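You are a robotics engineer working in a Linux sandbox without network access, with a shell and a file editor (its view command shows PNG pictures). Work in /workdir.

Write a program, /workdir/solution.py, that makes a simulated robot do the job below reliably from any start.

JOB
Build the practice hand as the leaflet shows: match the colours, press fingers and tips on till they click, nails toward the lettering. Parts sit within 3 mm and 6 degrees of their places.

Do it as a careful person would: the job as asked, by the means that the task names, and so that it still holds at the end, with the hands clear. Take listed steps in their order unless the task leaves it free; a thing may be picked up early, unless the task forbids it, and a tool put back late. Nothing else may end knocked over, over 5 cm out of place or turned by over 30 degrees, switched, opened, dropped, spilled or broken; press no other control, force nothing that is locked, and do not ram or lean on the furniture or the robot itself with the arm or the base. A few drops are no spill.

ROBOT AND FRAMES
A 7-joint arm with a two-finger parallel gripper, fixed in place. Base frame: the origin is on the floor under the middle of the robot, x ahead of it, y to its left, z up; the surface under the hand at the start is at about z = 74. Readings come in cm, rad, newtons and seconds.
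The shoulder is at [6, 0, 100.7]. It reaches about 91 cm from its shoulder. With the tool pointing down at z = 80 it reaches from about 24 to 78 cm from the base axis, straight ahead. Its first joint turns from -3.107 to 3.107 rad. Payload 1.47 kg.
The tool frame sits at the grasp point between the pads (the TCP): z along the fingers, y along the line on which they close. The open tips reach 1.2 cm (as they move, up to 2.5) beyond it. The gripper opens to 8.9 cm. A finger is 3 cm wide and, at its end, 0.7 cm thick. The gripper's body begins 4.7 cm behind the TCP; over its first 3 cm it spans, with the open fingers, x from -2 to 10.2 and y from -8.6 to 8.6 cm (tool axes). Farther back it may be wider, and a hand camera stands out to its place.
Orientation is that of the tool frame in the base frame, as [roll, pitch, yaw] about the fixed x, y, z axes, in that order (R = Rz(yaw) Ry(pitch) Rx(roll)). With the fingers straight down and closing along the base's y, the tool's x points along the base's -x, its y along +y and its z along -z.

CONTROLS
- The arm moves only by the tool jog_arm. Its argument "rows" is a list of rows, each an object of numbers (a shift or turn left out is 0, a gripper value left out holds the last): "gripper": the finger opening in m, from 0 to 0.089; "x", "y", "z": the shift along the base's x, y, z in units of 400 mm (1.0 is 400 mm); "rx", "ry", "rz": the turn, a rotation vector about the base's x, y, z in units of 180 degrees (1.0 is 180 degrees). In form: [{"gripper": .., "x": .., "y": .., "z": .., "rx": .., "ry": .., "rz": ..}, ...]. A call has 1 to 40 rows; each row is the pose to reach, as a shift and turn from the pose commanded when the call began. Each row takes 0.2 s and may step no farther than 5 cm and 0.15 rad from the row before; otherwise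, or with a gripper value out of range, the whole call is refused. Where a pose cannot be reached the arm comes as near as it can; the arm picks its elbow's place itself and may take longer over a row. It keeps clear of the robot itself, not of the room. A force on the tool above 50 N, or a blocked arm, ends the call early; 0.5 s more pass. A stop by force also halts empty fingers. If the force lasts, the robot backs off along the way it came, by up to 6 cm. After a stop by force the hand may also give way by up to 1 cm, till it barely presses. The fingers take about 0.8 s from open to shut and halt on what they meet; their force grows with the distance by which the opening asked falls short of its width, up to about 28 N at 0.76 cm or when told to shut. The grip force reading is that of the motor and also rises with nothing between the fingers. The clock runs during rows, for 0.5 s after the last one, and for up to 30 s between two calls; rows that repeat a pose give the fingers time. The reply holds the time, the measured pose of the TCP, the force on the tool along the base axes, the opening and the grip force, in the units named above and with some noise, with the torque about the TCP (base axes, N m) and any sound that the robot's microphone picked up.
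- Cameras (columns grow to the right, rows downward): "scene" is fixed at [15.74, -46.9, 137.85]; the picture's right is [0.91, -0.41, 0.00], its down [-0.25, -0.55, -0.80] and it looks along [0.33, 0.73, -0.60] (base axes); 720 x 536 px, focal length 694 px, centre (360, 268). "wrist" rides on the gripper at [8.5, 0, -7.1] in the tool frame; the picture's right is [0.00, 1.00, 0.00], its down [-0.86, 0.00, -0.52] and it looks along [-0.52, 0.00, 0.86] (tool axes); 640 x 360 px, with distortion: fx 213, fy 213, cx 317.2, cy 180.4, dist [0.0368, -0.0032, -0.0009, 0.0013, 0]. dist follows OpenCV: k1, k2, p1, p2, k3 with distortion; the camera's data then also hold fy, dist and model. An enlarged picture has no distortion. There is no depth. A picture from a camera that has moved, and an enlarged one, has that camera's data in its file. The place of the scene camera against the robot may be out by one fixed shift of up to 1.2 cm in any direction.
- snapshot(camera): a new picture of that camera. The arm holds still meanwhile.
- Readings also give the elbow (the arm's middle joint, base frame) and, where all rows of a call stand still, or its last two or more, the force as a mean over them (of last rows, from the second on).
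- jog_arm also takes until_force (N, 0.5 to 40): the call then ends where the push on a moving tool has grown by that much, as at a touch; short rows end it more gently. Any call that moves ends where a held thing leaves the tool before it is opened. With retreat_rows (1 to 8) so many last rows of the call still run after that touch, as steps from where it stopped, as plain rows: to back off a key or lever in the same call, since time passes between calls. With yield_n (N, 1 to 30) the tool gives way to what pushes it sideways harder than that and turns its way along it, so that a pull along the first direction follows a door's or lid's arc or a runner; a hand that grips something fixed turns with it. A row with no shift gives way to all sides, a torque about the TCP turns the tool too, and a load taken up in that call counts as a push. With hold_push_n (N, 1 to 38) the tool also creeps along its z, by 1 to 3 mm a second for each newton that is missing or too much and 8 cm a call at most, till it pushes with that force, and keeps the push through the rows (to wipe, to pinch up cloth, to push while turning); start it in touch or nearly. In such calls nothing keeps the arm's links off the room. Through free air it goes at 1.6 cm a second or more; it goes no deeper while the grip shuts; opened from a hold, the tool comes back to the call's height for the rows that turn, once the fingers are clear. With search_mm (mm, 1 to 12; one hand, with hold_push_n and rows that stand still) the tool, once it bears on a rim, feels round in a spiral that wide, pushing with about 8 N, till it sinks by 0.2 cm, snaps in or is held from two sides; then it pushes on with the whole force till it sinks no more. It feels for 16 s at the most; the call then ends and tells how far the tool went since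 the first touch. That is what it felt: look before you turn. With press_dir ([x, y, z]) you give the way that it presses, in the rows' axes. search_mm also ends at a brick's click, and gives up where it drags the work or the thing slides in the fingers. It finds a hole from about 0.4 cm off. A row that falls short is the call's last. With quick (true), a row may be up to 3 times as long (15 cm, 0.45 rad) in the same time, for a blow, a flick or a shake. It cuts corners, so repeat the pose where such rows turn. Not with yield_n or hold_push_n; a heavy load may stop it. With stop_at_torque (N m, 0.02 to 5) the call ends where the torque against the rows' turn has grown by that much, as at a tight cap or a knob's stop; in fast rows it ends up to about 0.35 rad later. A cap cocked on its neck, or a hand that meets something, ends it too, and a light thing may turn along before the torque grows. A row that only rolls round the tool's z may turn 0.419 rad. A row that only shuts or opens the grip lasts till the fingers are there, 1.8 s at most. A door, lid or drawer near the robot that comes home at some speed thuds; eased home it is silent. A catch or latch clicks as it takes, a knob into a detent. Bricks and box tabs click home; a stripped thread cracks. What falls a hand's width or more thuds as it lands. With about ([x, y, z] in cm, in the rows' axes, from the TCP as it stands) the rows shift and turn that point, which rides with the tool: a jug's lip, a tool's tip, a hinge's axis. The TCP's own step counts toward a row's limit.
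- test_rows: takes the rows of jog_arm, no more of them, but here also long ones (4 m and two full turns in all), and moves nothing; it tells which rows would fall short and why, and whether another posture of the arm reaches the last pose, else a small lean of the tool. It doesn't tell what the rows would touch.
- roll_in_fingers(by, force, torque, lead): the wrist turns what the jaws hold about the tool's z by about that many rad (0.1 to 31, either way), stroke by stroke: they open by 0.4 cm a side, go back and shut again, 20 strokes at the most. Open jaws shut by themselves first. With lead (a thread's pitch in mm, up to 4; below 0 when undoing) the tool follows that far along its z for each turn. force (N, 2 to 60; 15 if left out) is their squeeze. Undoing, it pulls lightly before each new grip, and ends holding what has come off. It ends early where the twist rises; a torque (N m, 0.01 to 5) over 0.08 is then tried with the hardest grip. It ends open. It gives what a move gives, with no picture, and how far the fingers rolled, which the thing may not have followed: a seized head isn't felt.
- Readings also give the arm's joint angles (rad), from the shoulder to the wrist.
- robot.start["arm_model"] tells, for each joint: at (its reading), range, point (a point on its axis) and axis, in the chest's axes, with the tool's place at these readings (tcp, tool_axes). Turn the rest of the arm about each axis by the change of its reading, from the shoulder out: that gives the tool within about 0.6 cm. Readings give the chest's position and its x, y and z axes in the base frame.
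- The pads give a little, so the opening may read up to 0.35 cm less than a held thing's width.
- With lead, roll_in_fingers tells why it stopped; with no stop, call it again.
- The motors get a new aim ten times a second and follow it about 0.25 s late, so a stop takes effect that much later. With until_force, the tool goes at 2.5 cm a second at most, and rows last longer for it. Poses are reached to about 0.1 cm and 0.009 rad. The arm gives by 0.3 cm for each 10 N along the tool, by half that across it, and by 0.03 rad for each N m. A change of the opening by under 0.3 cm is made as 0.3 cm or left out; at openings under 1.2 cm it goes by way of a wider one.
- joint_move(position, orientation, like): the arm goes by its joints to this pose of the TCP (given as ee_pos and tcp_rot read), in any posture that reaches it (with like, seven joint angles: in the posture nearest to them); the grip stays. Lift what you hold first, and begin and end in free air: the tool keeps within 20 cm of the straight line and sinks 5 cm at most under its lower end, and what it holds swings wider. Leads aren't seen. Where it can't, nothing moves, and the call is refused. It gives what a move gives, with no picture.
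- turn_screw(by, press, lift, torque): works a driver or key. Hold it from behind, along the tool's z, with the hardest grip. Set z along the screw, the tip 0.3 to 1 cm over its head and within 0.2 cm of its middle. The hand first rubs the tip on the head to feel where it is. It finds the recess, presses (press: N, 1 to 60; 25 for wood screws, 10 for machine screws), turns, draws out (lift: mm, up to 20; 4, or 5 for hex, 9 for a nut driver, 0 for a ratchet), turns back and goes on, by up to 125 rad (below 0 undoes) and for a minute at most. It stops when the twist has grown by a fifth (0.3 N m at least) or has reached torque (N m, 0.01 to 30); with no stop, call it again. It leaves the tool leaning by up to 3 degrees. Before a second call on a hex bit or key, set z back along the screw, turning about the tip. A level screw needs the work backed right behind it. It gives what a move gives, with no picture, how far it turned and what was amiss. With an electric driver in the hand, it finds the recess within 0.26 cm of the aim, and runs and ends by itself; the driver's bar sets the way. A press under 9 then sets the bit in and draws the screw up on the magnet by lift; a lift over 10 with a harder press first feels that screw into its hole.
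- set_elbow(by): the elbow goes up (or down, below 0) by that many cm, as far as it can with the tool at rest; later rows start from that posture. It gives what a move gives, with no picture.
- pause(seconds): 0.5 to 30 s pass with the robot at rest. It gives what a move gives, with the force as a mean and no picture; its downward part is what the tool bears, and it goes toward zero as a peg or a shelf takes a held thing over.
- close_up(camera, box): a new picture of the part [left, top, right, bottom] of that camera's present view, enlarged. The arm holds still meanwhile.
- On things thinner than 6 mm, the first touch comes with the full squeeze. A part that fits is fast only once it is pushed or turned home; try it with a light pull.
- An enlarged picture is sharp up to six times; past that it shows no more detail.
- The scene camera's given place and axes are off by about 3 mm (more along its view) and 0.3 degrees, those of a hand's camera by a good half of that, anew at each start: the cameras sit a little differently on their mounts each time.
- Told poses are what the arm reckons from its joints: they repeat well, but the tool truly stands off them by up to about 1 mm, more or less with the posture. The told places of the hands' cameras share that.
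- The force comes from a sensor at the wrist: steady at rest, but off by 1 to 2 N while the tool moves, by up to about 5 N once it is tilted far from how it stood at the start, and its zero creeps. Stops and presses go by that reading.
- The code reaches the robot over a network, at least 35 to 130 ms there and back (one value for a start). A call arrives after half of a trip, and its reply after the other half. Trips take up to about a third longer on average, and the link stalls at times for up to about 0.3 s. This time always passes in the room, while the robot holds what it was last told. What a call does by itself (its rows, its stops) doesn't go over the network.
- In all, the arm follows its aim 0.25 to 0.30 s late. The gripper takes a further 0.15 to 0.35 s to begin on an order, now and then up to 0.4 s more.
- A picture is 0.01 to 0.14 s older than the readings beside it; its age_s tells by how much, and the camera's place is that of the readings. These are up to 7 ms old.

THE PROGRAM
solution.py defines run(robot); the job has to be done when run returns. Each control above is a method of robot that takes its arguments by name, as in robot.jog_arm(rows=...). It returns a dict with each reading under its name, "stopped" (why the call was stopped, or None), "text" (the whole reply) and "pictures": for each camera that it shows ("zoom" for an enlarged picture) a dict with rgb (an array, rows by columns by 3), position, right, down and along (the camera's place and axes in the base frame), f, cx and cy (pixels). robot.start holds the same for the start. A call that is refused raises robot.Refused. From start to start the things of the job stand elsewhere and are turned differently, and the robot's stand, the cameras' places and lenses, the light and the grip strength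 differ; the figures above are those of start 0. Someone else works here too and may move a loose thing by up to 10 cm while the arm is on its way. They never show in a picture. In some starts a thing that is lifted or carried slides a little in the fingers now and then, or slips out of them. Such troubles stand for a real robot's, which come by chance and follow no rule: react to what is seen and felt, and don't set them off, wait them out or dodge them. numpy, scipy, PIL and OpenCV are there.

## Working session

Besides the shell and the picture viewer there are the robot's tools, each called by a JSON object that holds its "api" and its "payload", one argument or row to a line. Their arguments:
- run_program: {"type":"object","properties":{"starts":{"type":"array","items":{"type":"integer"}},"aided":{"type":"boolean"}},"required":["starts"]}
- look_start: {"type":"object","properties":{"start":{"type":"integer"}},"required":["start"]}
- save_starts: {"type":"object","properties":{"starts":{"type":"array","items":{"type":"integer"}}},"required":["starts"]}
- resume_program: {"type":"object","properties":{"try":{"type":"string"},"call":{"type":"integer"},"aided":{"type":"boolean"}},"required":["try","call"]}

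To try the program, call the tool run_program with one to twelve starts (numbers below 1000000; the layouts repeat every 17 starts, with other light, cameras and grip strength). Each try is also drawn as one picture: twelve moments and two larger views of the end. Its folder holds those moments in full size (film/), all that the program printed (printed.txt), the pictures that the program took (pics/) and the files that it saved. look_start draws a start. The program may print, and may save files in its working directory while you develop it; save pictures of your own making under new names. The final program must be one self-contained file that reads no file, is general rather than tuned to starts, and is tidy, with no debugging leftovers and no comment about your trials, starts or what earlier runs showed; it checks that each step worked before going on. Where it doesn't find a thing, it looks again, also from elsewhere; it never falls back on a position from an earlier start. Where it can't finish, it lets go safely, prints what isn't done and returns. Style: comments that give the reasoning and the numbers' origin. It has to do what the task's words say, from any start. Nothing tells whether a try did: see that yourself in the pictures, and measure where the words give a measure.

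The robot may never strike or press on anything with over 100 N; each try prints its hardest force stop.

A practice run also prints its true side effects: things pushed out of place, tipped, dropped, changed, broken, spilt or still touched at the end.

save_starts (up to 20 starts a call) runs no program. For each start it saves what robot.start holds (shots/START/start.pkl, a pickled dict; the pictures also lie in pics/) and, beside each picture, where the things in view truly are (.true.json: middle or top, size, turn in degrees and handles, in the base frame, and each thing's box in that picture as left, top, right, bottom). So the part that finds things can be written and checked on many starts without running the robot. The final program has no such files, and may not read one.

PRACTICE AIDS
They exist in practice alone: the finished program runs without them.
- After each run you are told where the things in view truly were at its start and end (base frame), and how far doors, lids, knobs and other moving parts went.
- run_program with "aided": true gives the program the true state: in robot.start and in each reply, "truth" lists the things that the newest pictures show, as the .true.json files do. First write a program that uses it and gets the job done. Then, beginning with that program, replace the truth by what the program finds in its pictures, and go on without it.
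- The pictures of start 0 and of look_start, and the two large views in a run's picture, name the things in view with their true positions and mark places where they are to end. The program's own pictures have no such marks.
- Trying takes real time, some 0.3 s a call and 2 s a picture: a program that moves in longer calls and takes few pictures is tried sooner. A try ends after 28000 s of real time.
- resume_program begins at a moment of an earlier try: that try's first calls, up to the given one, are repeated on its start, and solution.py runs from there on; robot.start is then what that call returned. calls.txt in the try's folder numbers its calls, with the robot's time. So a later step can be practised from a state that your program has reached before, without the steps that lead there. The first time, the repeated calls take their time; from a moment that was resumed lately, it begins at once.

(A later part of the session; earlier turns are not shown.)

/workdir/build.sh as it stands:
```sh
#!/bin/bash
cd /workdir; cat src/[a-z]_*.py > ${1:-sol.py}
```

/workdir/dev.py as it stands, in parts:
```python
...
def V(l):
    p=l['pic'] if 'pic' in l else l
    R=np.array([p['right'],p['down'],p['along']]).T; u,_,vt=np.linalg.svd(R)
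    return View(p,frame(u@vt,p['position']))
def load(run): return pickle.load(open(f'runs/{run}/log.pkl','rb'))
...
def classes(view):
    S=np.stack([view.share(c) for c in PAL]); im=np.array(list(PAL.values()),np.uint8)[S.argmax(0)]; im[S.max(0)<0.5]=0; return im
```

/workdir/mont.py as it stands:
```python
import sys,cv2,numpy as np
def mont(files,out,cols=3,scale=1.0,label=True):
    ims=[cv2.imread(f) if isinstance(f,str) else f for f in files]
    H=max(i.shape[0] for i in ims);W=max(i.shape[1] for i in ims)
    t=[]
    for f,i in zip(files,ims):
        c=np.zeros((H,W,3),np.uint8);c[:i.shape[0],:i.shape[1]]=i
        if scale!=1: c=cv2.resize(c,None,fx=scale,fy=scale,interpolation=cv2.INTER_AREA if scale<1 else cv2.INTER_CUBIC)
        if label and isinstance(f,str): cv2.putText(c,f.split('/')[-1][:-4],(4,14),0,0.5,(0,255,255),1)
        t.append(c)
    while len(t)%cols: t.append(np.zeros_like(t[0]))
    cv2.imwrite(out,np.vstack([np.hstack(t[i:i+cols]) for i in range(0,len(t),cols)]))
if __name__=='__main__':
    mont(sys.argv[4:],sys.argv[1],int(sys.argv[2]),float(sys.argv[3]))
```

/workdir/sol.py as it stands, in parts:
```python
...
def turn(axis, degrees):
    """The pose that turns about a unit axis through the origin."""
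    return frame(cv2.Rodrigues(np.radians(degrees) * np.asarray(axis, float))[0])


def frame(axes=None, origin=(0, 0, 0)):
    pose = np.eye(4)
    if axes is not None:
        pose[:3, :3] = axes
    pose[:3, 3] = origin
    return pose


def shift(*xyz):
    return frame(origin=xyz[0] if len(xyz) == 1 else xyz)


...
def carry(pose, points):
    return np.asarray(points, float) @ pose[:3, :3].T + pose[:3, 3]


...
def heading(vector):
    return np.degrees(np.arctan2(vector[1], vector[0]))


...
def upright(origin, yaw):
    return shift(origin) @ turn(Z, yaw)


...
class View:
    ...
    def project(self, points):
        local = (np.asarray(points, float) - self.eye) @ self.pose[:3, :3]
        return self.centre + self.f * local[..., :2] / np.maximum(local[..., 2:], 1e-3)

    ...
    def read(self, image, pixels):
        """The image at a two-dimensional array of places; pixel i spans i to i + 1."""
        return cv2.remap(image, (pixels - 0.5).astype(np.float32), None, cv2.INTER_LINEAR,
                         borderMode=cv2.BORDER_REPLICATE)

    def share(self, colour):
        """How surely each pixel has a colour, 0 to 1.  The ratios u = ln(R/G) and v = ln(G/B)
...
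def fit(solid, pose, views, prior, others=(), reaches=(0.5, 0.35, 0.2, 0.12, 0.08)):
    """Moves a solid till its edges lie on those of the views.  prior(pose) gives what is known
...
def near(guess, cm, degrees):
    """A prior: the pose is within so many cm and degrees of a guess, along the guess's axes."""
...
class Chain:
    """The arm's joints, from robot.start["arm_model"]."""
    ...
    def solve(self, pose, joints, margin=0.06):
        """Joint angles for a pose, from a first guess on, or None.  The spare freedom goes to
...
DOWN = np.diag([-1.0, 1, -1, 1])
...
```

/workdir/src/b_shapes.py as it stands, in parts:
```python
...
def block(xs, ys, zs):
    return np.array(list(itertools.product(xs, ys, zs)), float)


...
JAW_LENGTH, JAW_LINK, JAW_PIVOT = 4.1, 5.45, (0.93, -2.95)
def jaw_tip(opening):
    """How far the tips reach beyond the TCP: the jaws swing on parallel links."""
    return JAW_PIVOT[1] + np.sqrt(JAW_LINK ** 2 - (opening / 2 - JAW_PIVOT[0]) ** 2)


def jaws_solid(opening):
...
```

```bash
cd /workdir; cat >> src/b_shapes.py <<'E'


def hand_pieces(opening):
    """The rest of the hand in the tool frame, as convex pieces with 2 mm to spare."""
    swing = np.degrees(np.arcsin((opening / 2 - JAW_PIVOT[0]) / JAW_LINK))
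    tip, half = jaw_tip(opening), opening / 2
    knuckle = carry(shift(0, 3.5, -8.8) @ turn(X, -swing),
                    [[0, -1.5, 0], [0, 1.3, -0.5], [0, 3.0, 4.4], [0, 2.6, 5.2], [0, -1.5, 6.0]])[:, 1:]
    finger = [(half + 0.3, tip - 3.4), (half + 1.9, tip - 3.4), (half + 3.4, tip - 5.2),
              (half + 0.3, tip - 6.0)]
    links = [np.array([(x, side * y, z) for y, z in profile for x in (-1.6, 1.6)])
             for side in (-1, 1) for profile in (knuckle, finger)]
    body = np.vstack([block((-2.3, 2.3), (-5.2, 5.2), (-4.5,)), block((-3.9, 3.9), (-5.2, 5.2), (-15,))])
    box = block((-5.6, -3.0), (-1.8, 1.8), (-7.7, -12.1))
    camera = np.array([(x, y, -z) for x, z in ((7.1, 7.4), (9.5, 6.1), (11.1, 8.8), (8.8, 10.2))
                       for y in (-1.6, 1.6)])
    bracket = np.vstack([block((8.0, 9.6), (-1, 1), (-9.5,)), block((2.0, 4.5), (-1, 1), (-17,))])
    return links + [body, box, camera, bracket]
E
./build.sh; cat > t7.py <<'E'
from dev import *
L=load('006_start13'); out=[]
for l in L[17:27]:
    v=V(l); T=frame(l['R'],l['p']); print(l['cam'],l['opening'],np.round(l['p']),v.f)
    J=jaws_solid(l['opening']); P,q=fit(J,T,[v],near(T,1,0.1),reaches=(1.2,1,0.8,0.5,0.3,0.2)); 
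    im=np.clip(255*(v.rgb[:,:,::-1]/255.)**0.6,0,255).astype(np.uint8).copy()
    for c in hand_pieces(l['opening'])+J.corners:
        h=cv2.convexHull(v.project(carry(P,c)).astype(np.float32)); cv2.polylines(im,[h.astype(np.int32)],True,(0,255,255),1)
    out.append(im)
mont(out,'view/a.png',4,0.65)
import json,glob
for s in range(17):
    T={}
    for f in glob.glob(f'shots/{s}/pics/*.true.json'):
        d=json.load(open(f)); d=d if isinstance(d,list) else d.get('things',d)
        for t in d: T[t['name']+(str(t['size'][0]) if 'board' in t['name'] else '')]=t
    print(s,[(k[:18],t['centre'][:2],t['yaw'],t['size'] if 'leaf' in k else t['foot_top_z'][0]) for k,t in sorted(T.items()) if 'board' in k or 'leaf' in k or 'base' in k])
mont([cv2.imread(glob.glob(f'shots/{s}/pics/*scene.png')[0]) for s in (1,3,4,5,7,8,9,13,15)],'view/b.png',3,0.7)
E
python3 t7.py
```

```text
scene 8.88 [ 18.  45. 100.] 1465.9
scene 8.88 [ 18.  45. 100.] 2980.6
scene 2.0 [ 18.  45. 100.] 1465.9
scene 2.0 [ 18.  45. 100.] 2980.6
scene 2.0 [ 18.  45. 100.] 1465.4
scene 2.0 [ 18.  45. 100.] 2978.4
scene 8.88 [ 18.  45. 100.] 1465.4
scene 8.88 [ 18.  45. 100.] 2978.4
scene 1.96 [ 18.  45. 100.] 1465.9
scene 1.96 [ 18.  45. 100.] 2980.6
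0 [('hand base', [44.6, 25.9], -130.0, 74.0), ('parts board18.0', [48.0, 47.5], -90.0, 74.0)]
1 [('hand base', [8.2, 61.0], 159.0, 74.0), ('parts board19.0', [28.3, 46.7], -45.0, 74.0)]
2 [('hand base', [49.7, 19.6], -35.0, 74.0), ('parts board18.0', [47.7, 42.4], -91.0, 74.0), ('parts board19.0', [48.0, -2.0], -90.0, 74.0), ('practice hand leaf', [75.5, 21.6], -89.0, [42.0, 19.3, 26.5])]
3 [('hand base', [26.3, 53.0], 127.0, 74.0), ('parts board19.0', [46.0, 43.1], -45.0, 74.0)]
4 [('hand base', [19.5, 57.7], -62.0, 74.0), ('parts board19.0', [35.7, 39.1], -42.0, 74.0)]
5 [('hand base', [30.1, 60.8], 49.0, 74.0), ('parts board19.0', [46.0, 43.1], -45.0, 74.0)]
6 [('hand base', [22.0, 59.6], 39.0, 74.0), ('parts board19.0', [38.9, 43.1], -45.0, 74.0)]
7 [('hand base', [18.9, 54.6], -130.0, 74.0), ('parts board19.0', [35.4, 39.6], -45.0, 74.0)]
8 [('hand base', [20.3, 59.5], -50.0, 74.0), ('parts board19.0', [35.4, 39.6], -45.0, 74.0)]
9 [('hand base', [10.4, 55.2], -26.0, 74.0), ('parts board18.0', [0.4, 74.6], -45.0, 74.0), ('parts board19.0', [31.8, 43.1], -45.0, 74.0)]
10 [('hand base', [49.0, 26.0], -17.0, 74.0), ('parts board18.0', [44.4, 46.9], -93.0, 74.0), ('parts board19.0', [48.0, 3.0], -90.0, 74.0), ('practice hand leaf', [75.6, 33.0], -99.0, [42.0, 19.3, 26.5])]
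11 [('hand base', [48.7, 22.3], 166.0, 74.0), ('parts board18.0', [50.3, 42.1], -91.0, 74.0), ('practice hand leaf', [75.6, 16.3], -93.0, [42.0, 19.3, 26.5])]
12 [('hand base', [13.8, 55.1], 83.0, 74.0), ('parts board18.0', [0.4, 72.9], -50.0, 74.0), ('parts board19.0', [31.8, 43.1], -45.0, 74.0)]
13 [('hand base', [23.3, 57.8], 156.0, 74.0), ('parts board19.0', [42.4, 46.7], -45.0, 74.0)]
14 [('hand base', [22.0, 55.9], 39.0, 74.0), ('parts board19.0', [38.9, 43.1], -45.0, 74.0)]
15 [('hand base', [21.9, 52.8], -79.0, 74.0), ('parts board18.0', [11.0, 71.1], -45.0, 74.0)]
16 [('hand base', [18.1, 61.5], 89.0, 74.0), ('parts board18.0', [0.4, 74.6], -45.0, 74.0), ('parts board19.0', [31.8, 43.1], -45.0, 74.0)]
```

View /workdir/view/a.png

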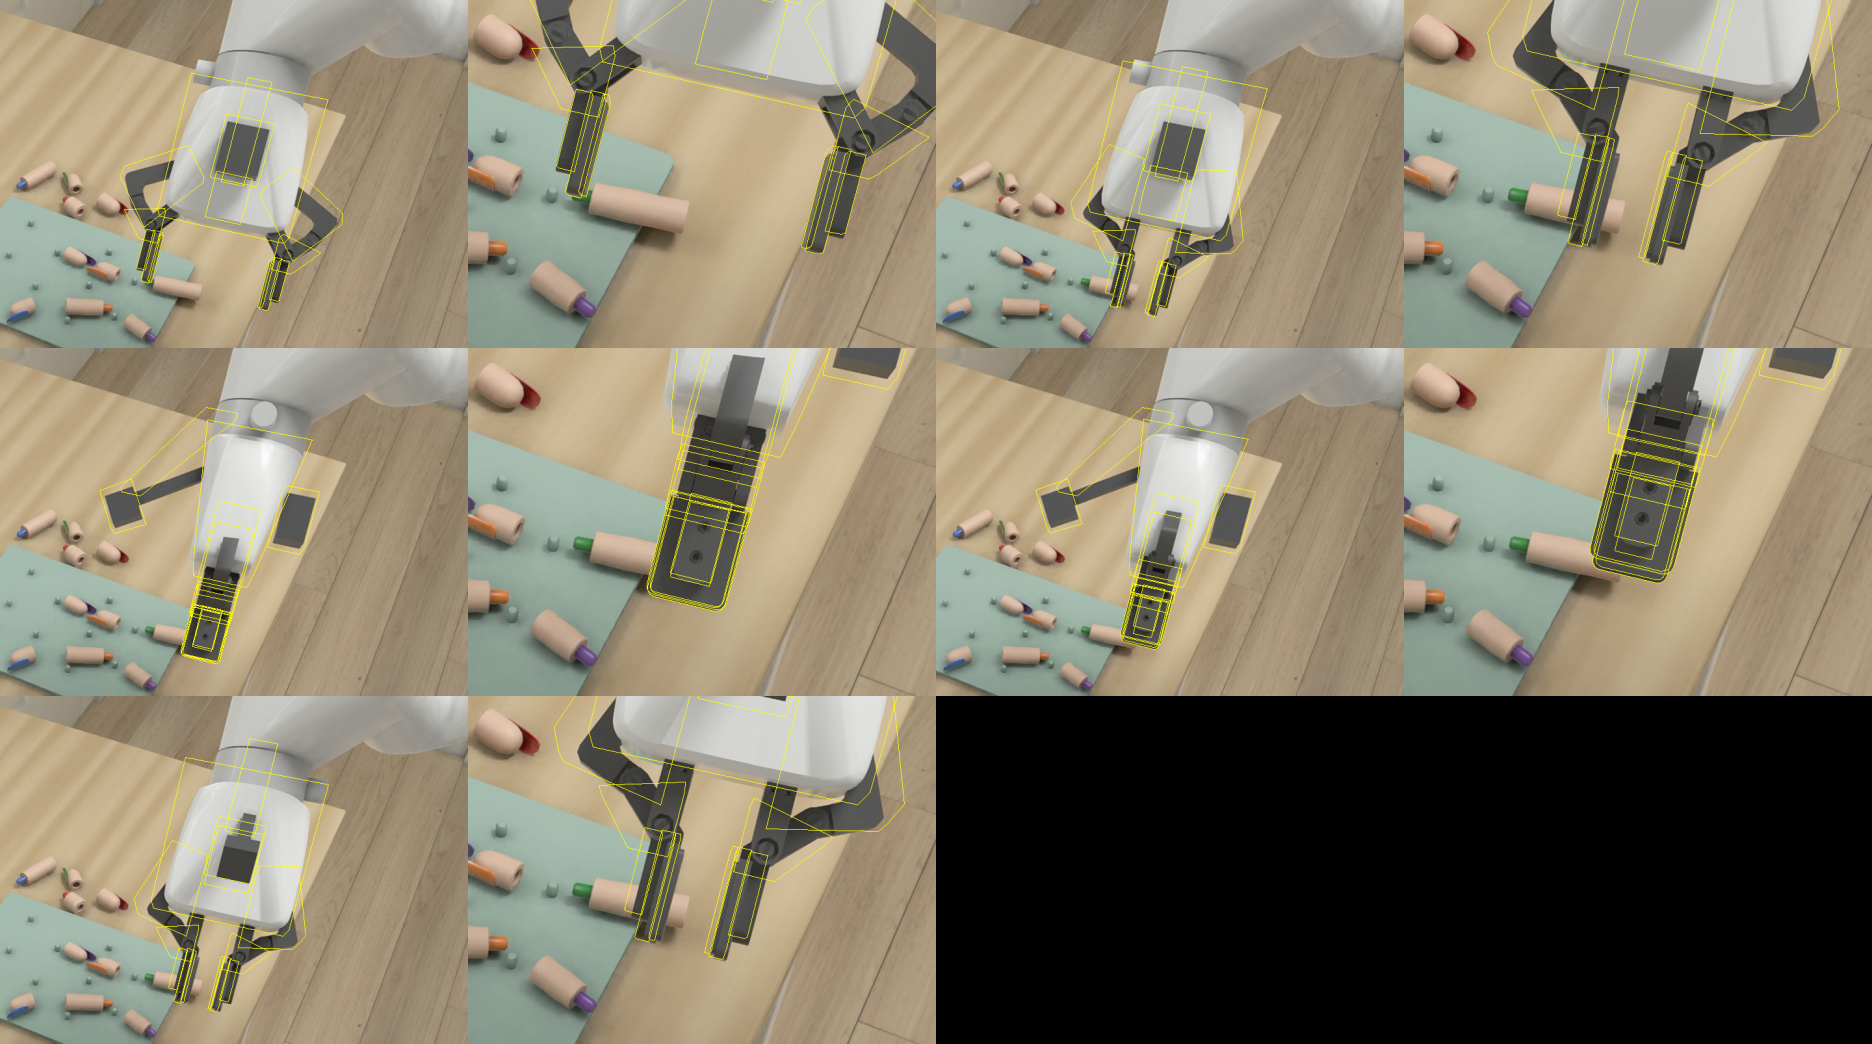

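View /workdir/view/b.png

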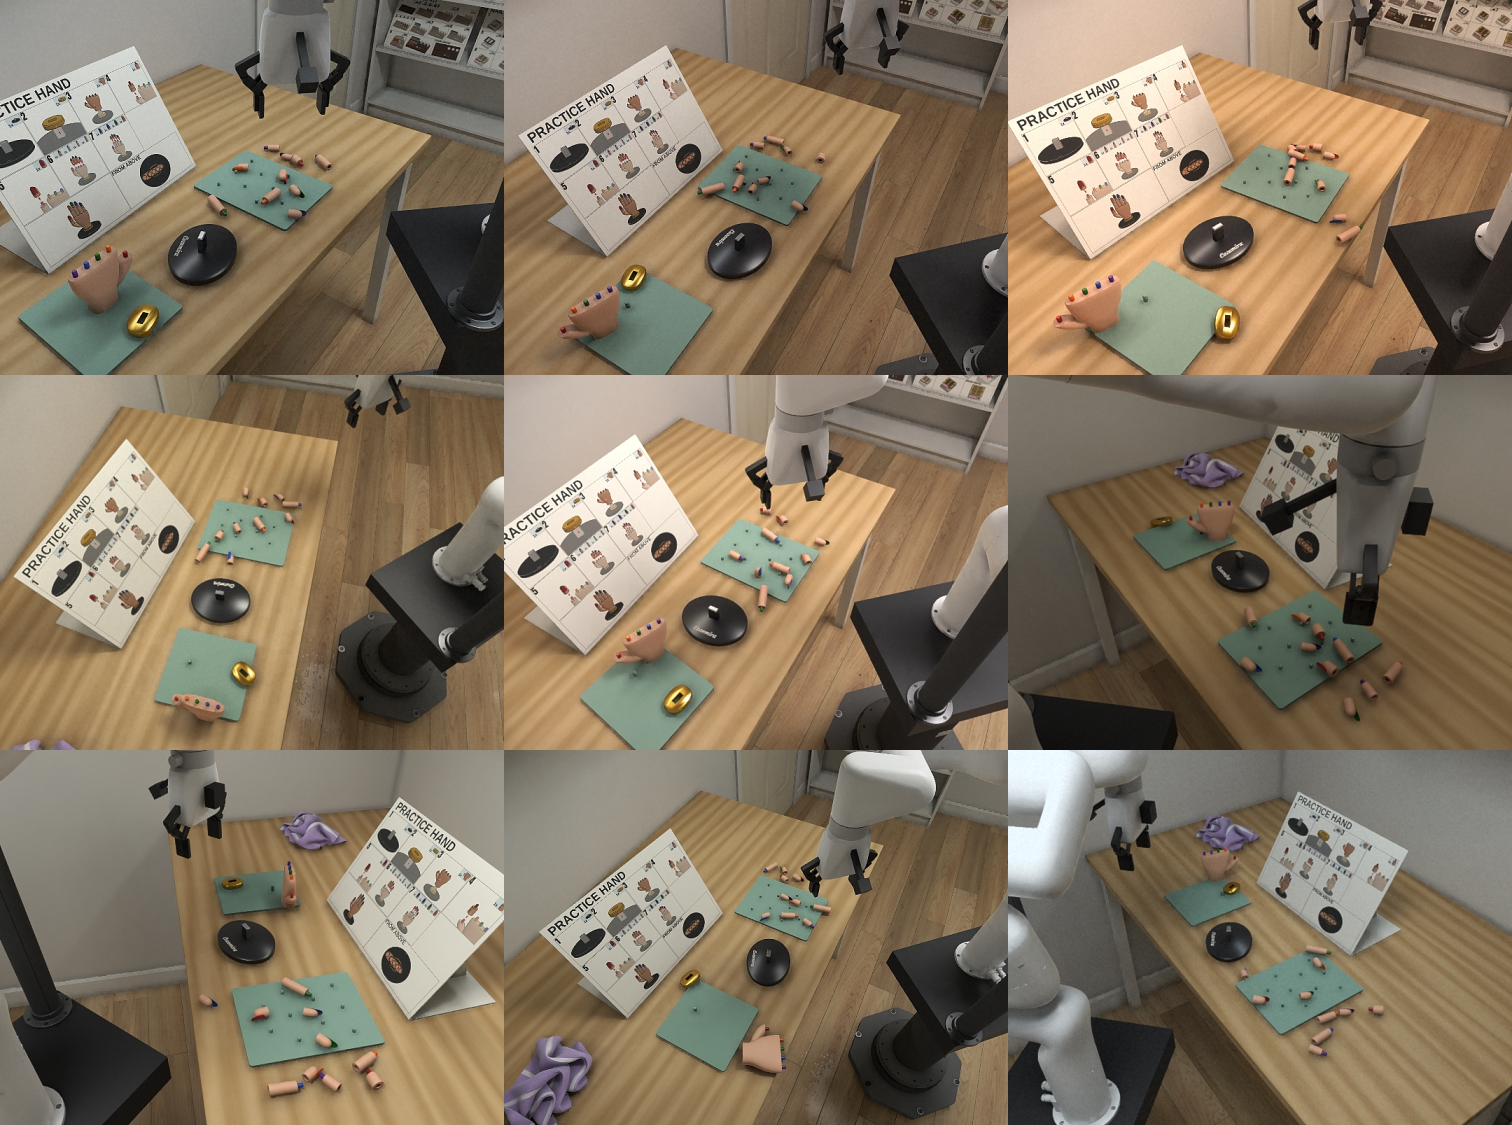

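```bash
cd /workdir; python3 - <<'E'
s=open('src/b_shapes.py').read()
s=s.replace("bracket = np.vstack([block((8.0, 9.6), (-1, 1), (-9.5,)), block((2.0, 4.5), (-1, 1), (-17,))])\n    return links + [body, box, camera, bracket]",
"bracket = np.vstack([block((8.5,), (-1, 1), (-8.3, -10.3)), block((3.0,), (-1, 1), (-12, -14.2))])\n    return links + [body, box, camera, bracket]")
open('src/b_shapes.py','w').write(s)
E
./build.sh; cat >> dev.py <<'E'
import json,glob
def truth(s):
    T={}
    for f in glob.glob(f'/workdir/shots/{s}/pics/*.true.json'):
        d=json.load(open(f)); d=d if isinstance(d,list) else d.get('things',d)
        for t in d: T[t['name']+(str(int(t['size'][0])) if 'board' in t['name'] else '')]=t
    return T
E
cat > t8.py <<'E'
from dev import *
for s in range(17):
    st=pickle.load(open(f'shots/{s}/start.pkl','rb')); C=Chain(st); T=truth(s); line=f'{s} sh {np.round(C.shoulder,1)} '
    for n,z,axes in (('plastic palm',81.5,(0,)),('wrist ring',77.5,(0,90)),('hand base',95,(0,))):
        if n not in T: line+=n+' ? '; continue
        t=T[n]; c=np.array(t['centre']); 
        if n=='plastic palm': c=c+1.4*np.array([np.cos(np.radians(t['yaw'])),np.sin(np.radians(t['yaw'])),0])
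        d=c-C.shoulder; b=heading(d); az=(t['yaw']-b+90)%180-90; ok=[]
        for ax in axes:
            for tilt in (0,10,20,30,40,50,60,75,90):
                good=False
                for sg in (1,-1):
                    P=shift([*c[:2],z])@turn(Z,t['yaw']+ax)@turn(Y,sg*tilt)@DOWN
                    for seed in ([np.radians(b),0.8,0,1,0,1,0],[np.radians(b),0.8,0,1,1,0.5,0],[np.radians(b),0.8,0,1,-1,0.5,0],[np.radians(b),1,0,1,0,-0.5,0]):
                        if C.solve(P,seed) is not None: good=True;break
                if good: ok.append(tilt); break
            else: ok.append(None)
        line+='| %s r %.1f az %.0f least tilt %s '%(n[-4:],np.hypot(*d[:2]),az,ok)
    print(line)
E
python3 t8.py
```

```text
0 sh [  6.    0.  100.7] | palm r 71.6 az 50 least tilt [0] | ring r 65.4 az -28 least tilt [0, 0] | base r 46.5 az 16 least tilt [0] 
1 sh [  6.   -0.  100.7] | palm r 78.4 az 43 least tilt [30] | ring r 72.2 az 57 least tilt [0, 0] | base r 61.1 az 71 least tilt [0] 
2 sh [  6.   -0.  100.7] | palm r 57.3 az -55 least tilt [0] | ring r 64.6 az -81 least tilt [0, 0] | base r 47.9 az -59 least tilt [0] 
3 sh [  6.    0.  100.7] | palm r 82.1 az 30 least tilt [30] | ring r 77.6 az 74 least tilt [None, 20] | base r 56.8 az 58 least tilt [0] 
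4 sh [  6.   -0.  100.7] | palm r 80.2 az 22 least tilt [30] | ring r 59.7 az 70 least tilt [0, 0] | base r 59.3 az 41 least tilt [0] 
5 sh [  6.    0.  100.7] | palm r 76.6 az -44 least tilt [20] | ring r 65.5 az -71 least tilt [0, 0] | base r 65.4 az -19 least tilt [0] 
6 sh [  6.    0.  100.7] | palm r 78.2 az 85 least tilt [None] | ring r 72.1 az -14 least tilt [0, 0] | base r 61.7 az -36 least tilt [0] 
7 sh [  6.   -0.  100.7] | palm r 69.5 az 29 least tilt [0] | ring r 65.1 az 34 least tilt [0, 0] | base r 56.1 az -27 least tilt [0] 
8 sh [  6.   -0.  100.7] | palm r 72.8 az -68 least tilt [10] | ring r 78.0 az 88 least tilt [None, 20] | base r 61.2 az 54 least tilt [0] 
9 sh [  6.    0.  100.7] | palm r 74.6 az 38 least tilt [10] | ring r 74.3 az -48 least tilt [10, 10] | base r 55.4 az 69 least tilt [0] 
10 sh [  6.   -0.  100.7] | palm r 66.8 az 32 least tilt [0] | ring r 53.8 az -84 least tilt [0, 0] | base r 50.2 az -48 least tilt [0] 
11 sh [  6.    0.  100.7] | palm r 65.8 az -73 least tilt [0] | ring r 51.4 az -85 least tilt [0, 0] | base r 48.2 az -42 least tilt [0] 
12 sh [  6.    0.  100.7] | palm r 74.8 az 51 least tilt [10] | ring r 61.7 az 29 least tilt [0, 0] | base r 55.6 az 1 least tilt [0] 
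13 sh [  6.    0.  100.7] | palm r 67.7 az 68 least tilt [0] | ring r 82.2 az 45 least tilt [50, 50] | base r 60.3 az 83 least tilt [0] 
14 sh [  6.    0.  100.7] | palm r 71.5 az -66 least tilt [0] | ring r 63.4 az 43 least tilt [0, 0] | base r 58.2 az -35 least tilt [0] 
15 sh [  6.    0.  100.7] | palm r 82.4 az -56 least tilt [None] | ring r 77.5 az -13 least tilt [20, None] | base r 55.1 az 28 least tilt [0] 
16 sh [  6.   -0.  100.7] | palm r 79.9 az -31 least tilt [30] | ring r 70.3 az 66 least tilt [0, 0] | base r 62.7 az 10 least tilt [0] 
```

```bash
cd /workdir; cat exp/e3.py; cat > t9.py <<'E'
from dev import *
L=load('007_start2'); T=truth(2); t=T['practice hand leaflet']; P=upright([*t['centre'][:2],74],t['yaw']); out=[]
for i in (0,1,2,3,4,5,6,7,10):
    v=V(L[i]); im=np.clip(v.rgb[:,:,::-1],0,255).astype(np.uint8).copy()
    c=np.array([[-21,-9.65,0],[21,-9.65,0],[21,3.75,26.5],[-21,3.75,26.5]]); cv2.polylines(im,[v.project(carry(P,c)).astype(np.int32)],True,(0,0,255),1)
    for n,pins in (('parts board19',[(x,y) for y,xs in ((7.8,(-6,0,6)),(2.8,(-3,3)),(-2.7,(-6,0,6)),(-7.2,(-3,3))) for x in xs]),('parts board18',[(1,4.5)])):
        B=upright([*T[n]['centre'][:2],74.8],T[n]['yaw'])
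        for x,y in pins: cv2.circle(im,tuple(v.project(carry(B,[x,y,0.8 if len(pins)>1 else 1.6])).astype(int)),1,(0,0,255),-1)
    out.append(cv2.resize(im,(640,360)) if i==10 else im)
mont(out,'view/a.png',3)
E
python3 t9.py
```

```text
def run(robot):
    b=Bot(robot); T=b.truth
    P=np.array([t['centre'] for n,t in T.items() if 'finger' in n or 'thumb' in n]); c=(P.min(0)+P.max(0))/2
    def view(c,h,back,dy=0,halves=(12,),tag=''):
        d=c[:2]-[6,0]; yaw=np.degrees(np.arctan2(d[1],d[0])); u=np.array([*(d/np.linalg.norm(d)),0]); v=np.array([-u[1],u[0],0])
        r=min(np.linalg.norm(d)-back,52); cam=np.array([6,0,74+h])+u*r+v*dy
        tilt=np.degrees(np.arctan2(np.linalg.norm(d)-r,h)); R=ori(yaw,max(0,13-tilt))
        b.go(cam-R@b.cam,R,g=8.9)
        for off,half in halves: b.zoom(c+u*off,half,tag=tag)
    b.go(b.p*[1,1,0]+[0,0,110])
    view(np.array(T['plastic palm']['centre']),40,10,0,((0,14),(0,7)),'palm'); b.zoom(T['wrist ring']['centre'],7,tag='ring')
    view(np.array(T['hand base']['centre']),40,0,0,((0,12),(0,60)),'base')
    view(c,40,0,8,((-8,12),(8,12),(0,60)),'parts'); view(c,40,6,-8,((-8,12),(8,12)),'parts')
    r=b.upd(robot.snapshot(camera='scene')); b.log.append(dict(tag='scene',cam='scene',pic=r['pictures']['scene'],truth=list(T.values())))
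    for g in (8.9,5,2):
        b.go(g=g,hold=3); b.zoom(b.p+b.R[:,2]*1.0,max(2,g*0.36),tag='jaws')
    b.save()
```

View /workdir/view/a.png

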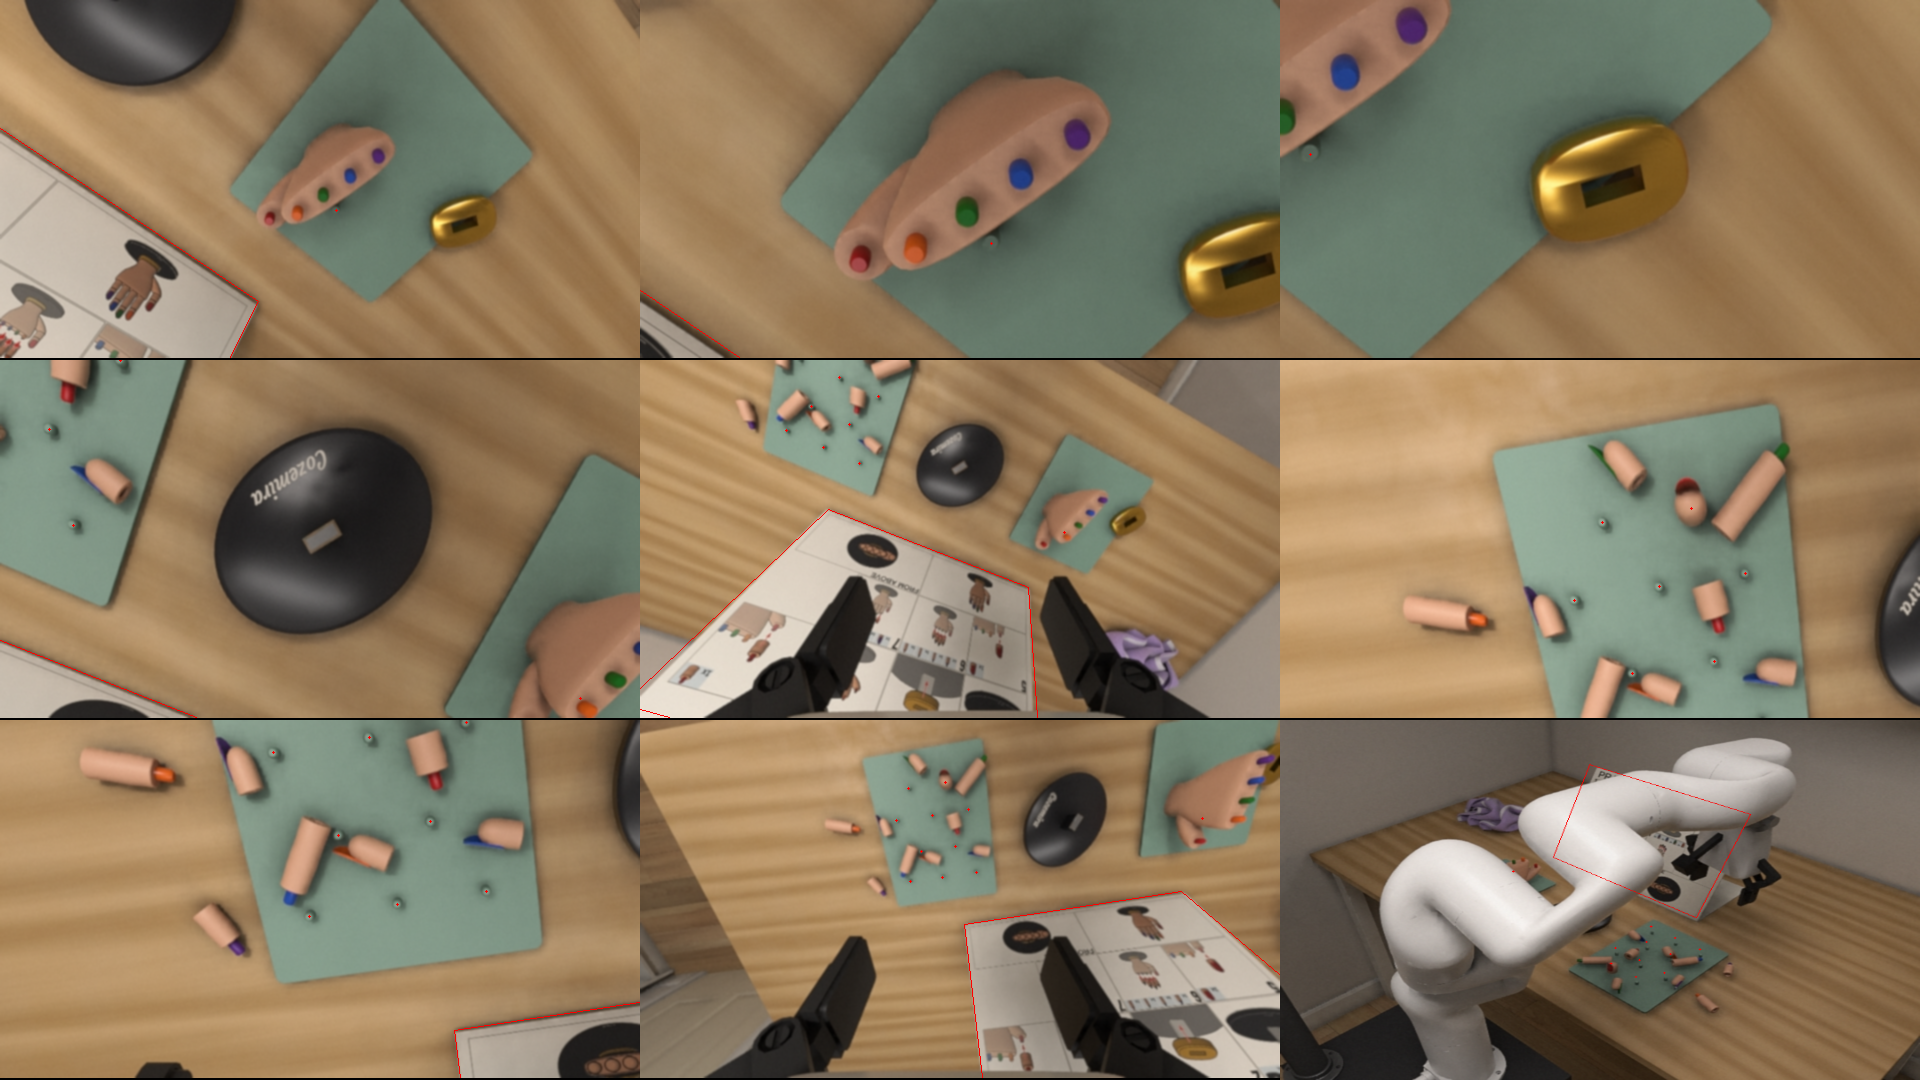

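```bash
cd /workdir; cat > t10.py <<'E'
from dev import *
out=[]
for s in range(17):
    st=pickle.load(open(f'shots/{s}/start.pkl','rb')); line='%2d '%s
    for cam in ('wrist','scene'):
        v=V(st['pictures'][cam]); v.share('board'); r,g,b=v.maps['logs']; u,w=r-g,g-b
        for c in ('board','wood','white'):
            m=cv2.erode((v.share(c)>0.5).astype(np.uint8),np.ones((5,5)))>0
            if c=='white' and m.any(): m&=g>np.percentile(g[m],70)
            line+=' %s %5.2f %5.2f %3.0f'%(c,np.median(u[m]),np.median(w[m]),np.exp(np.median(g[m]))) if m.sum()>100 else ' %s %15s'%(c,'')
        line+=' |'
        if cam=='wrist': out+=[v.rgb[:,:,::-1].astype(np.uint8),classes(v)]
    print(line)
mont(out[:32],'view/a.png',4,0.65)
E
python3 t10.py
```

```text
 0  board -0.17  0.13 141 wood  0.22  0.37 125 white  0.06  0.10 202 | board -0.21  0.11 171 wood  0.18  0.34 146 white  0.01  0.06 224 |
 1  board                 wood  0.36  0.42 129 white                 | board -0.22  0.08 136 wood  0.17  0.30 122 white -0.01  0.03 201 |
 2  board -0.16  0.12 140 wood  0.23  0.36 122 white  0.05  0.07 190 | board -0.16  0.13 131 wood  0.24  0.36 117 white  0.03  0.03 210 |
 3  board -0.14  0.11 137 wood  0.25  0.32 131 white  0.08  0.07 225 | board -0.17  0.10 133 wood  0.23  0.32 112 white  0.05  0.06 191 |
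 4  board -0.14  0.11 168 wood  0.22  0.32 159 white  0.05  0.07 229 | board -0.08  0.15 171 wood  0.28  0.37 151 white  0.06  0.10 241 |
 5  board -0.12  0.20 159 wood  0.26  0.41 111 white  0.12  0.18 152 | board -0.17  0.14 167 wood  0.20  0.36 124 white  0.03  0.10 216 |
 6  board -0.16  0.15 127 wood  0.22  0.35 124 white  0.05  0.10 187 | board -0.16  0.14 134 wood  0.23  0.34 119 white  0.05  0.08 200 |
 7  board -0.12  0.13 166 wood  0.24  0.34 143 white  0.07  0.08 237 | board -0.15  0.11 164 wood  0.22  0.32 148 white  0.05  0.06 226 |
 8  board -0.15  0.16 128 wood  0.23  0.35 115 white  0.07  0.11 157 | board -0.18  0.16 100 wood  0.22  0.39  95 white  0.05  0.10 126 |
 9  board -0.15  0.15 115 wood  0.23  0.36 120 white  0.06  0.09 209 | board -0.20  0.11 157 wood  0.19  0.35 134 white  0.02  0.07 201 |
10  board -0.17  0.13 155 wood  0.22  0.36 137 white  0.04  0.08 216 | board -0.22  0.13 140 wood  0.19  0.37 123 white -0.01  0.04 207 |
11  board -0.21  0.09 178 wood  0.18  0.32 145 white  0.00  0.04 213 | board -0.20  0.12 138 wood  0.20  0.35 114 white  0.01  0.06 189 |
12  board -0.19  0.14 108 wood  0.20  0.36 108 white  0.02  0.08 193 | board -0.20  0.10 169 wood  0.18  0.34 143 white  0.01  0.05 217 |
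13  board -0.20  0.14 139 wood  0.20  0.34 115 white  0.03  0.08 191 | board -0.21  0.12 143 wood  0.18  0.33 117 white  0.01  0.07 186 |
14  board -0.16  0.17 162 wood  0.21  0.38 158 white  0.04  0.13 244 | board -0.14  0.16 151 wood  0.23  0.38 134 white  0.06  0.11 205 |
15  board -0.13  0.13 130 wood  0.27  0.35 103 white  0.08  0.09 185 | board -0.24  0.08 146 wood  0.16  0.31 123 white -0.03  0.00 184 |
16  board -0.17  0.13 123 wood  0.21  0.35 125 white  0.04  0.09 207 | board -0.16  0.13 176 wood  0.22  0.37 156 white  0.05  0.09 236 |
```

View /workdir/view/a.png

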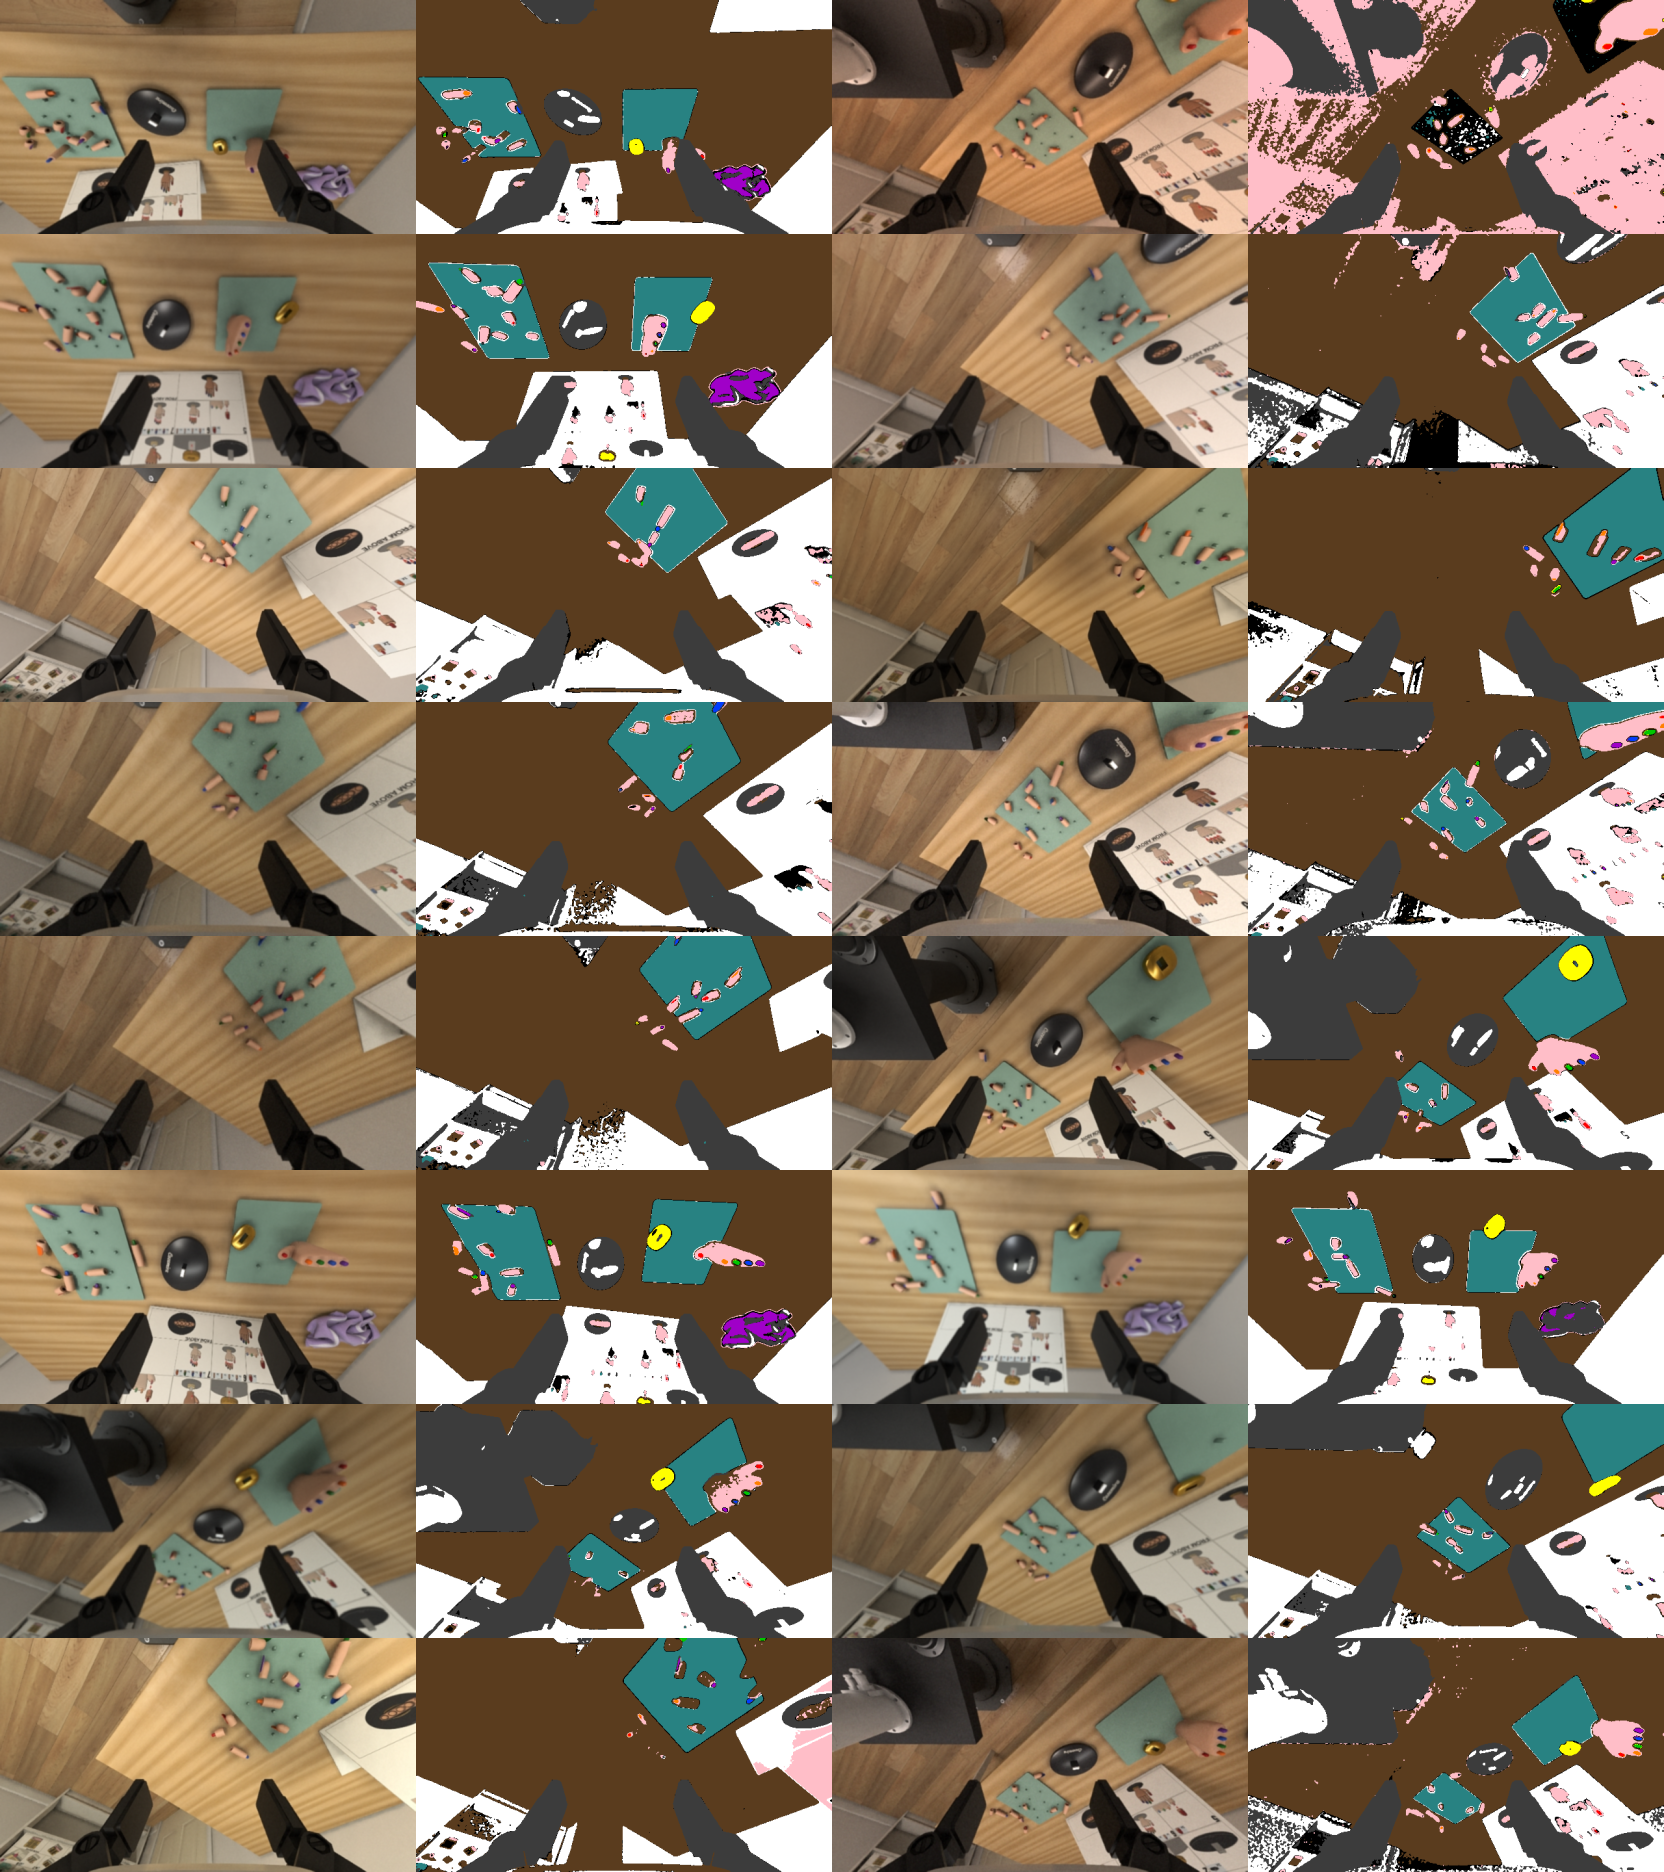

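{"api": "save_starts", "payload": {
  "starts": [17,19,27,28,34,36,44,45,51,53,61,62,68,70,78,79,85,87,95,96]
}}

```text
shots/17: start.pkl, pics/000_scene.true.json, pics/000_wrist.true.json
shots/19: start.pkl, pics/000_scene.true.json, pics/000_wrist.true.json
shots/27: start.pkl, pics/000_scene.true.json, pics/000_wrist.true.json
shots/28: start.pkl, pics/000_scene.true.json, pics/000_wrist.true.json
shots/34: start.pkl, pics/000_scene.true.json, pics/000_wrist.true.json
shots/36: start.pkl, pics/000_scene.true.json, pics/000_wrist.true.json
shots/44: start.pkl, pics/000_scene.true.json, pics/000_wrist.true.json
shots/45: start.pkl, pics/000_scene.true.json, pics/000_wrist.true.json
shots/51: start.pkl, pics/000_scene.true.json, pics/000_wrist.true.json
shots/53: start.pkl, pics/000_scene.true.json, pics/000_wrist.true.json
shots/61: start.pkl, pics/000_scene.true.json, pics/000_wrist.true.json
shots/62: start.pkl, pics/000_scene.true.json, pics/000_wrist.true.json
shots/68: start.pkl, pics/000_scene.true.json, pics/000_wrist.true.json
shots/70: start.pkl, pics/000_scene.true.json, pics/000_wrist.true.json
shots/78: start.pkl, pics/000_scene.true.json, pics/000_wrist.true.json
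shots/79: start.pkl, pics/000_scene.true.json, pics/000_wrist.true.json
shots/85: start.pkl, pics/000_scene.true.json, pics/000_wrist.true.json
shots/87: start.pkl, pics/000_scene.true.json, pics/000_wrist.true.json
shots/95: start.pkl, pics/000_scene.true.json, pics/000_wrist.true.json
shots/96: start.pkl, pics/000_scene.true.json, pics/000_wrist.true.json
```

{"api": "save_starts", "payload": {
  "starts": [18,20,21,22,23,24,25,26,29,30,31,32,33,35,37,38,39,40,41,42]
}}

```text
shots/18: start.pkl, pics/000_scene.true.json, pics/000_wrist.true.json
shots/20: start.pkl, pics/000_scene.true.json, pics/000_wrist.true.json
shots/21: start.pkl, pics/000_scene.true.json, pics/000_wrist.true.json
shots/22: start.pkl, pics/000_scene.true.json, pics/000_wrist.true.json
shots/23: start.pkl, pics/000_scene.true.json, pics/000_wrist.true.json
shots/24: start.pkl, pics/000_scene.true.json, pics/000_wrist.true.json
shots/25: start.pkl, pics/000_scene.true.json, pics/000_wrist.true.json
shots/26: start.pkl, pics/000_scene.true.json, pics/000_wrist.true.json
shots/29: start.pkl, pics/000_scene.true.json, pics/000_wrist.true.json
shots/30: start.pkl, pics/000_scene.true.json, pics/000_wrist.true.json
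shots/31: start.pkl, pics/000_scene.true.json, pics/000_wrist.true.json
shots/32: start.pkl, pics/000_scene.true.json, pics/000_wrist.true.json
shots/33: start.pkl, pics/000_scene.true.json, pics/000_wrist.true.json
shots/35: start.pkl, pics/000_scene.true.json, pics/000_wrist.true.json
shots/37: start.pkl, pics/000_scene.true.json, pics/000_wrist.true.json
shots/38: start.pkl, pics/000_scene.true.json, pics/000_wrist.true.json
shots/39: start.pkl, pics/000_scene.true.json, pics/000_wrist.true.json
shots/40: start.pkl, pics/000_scene.true.json, pics/000_wrist.true.json
shots/41: start.pkl, pics/000_scene.true.json, pics/000_wrist.true.json
shots/42: start.pkl, pics/000_scene.true.json, pics/000_wrist.true.json
```

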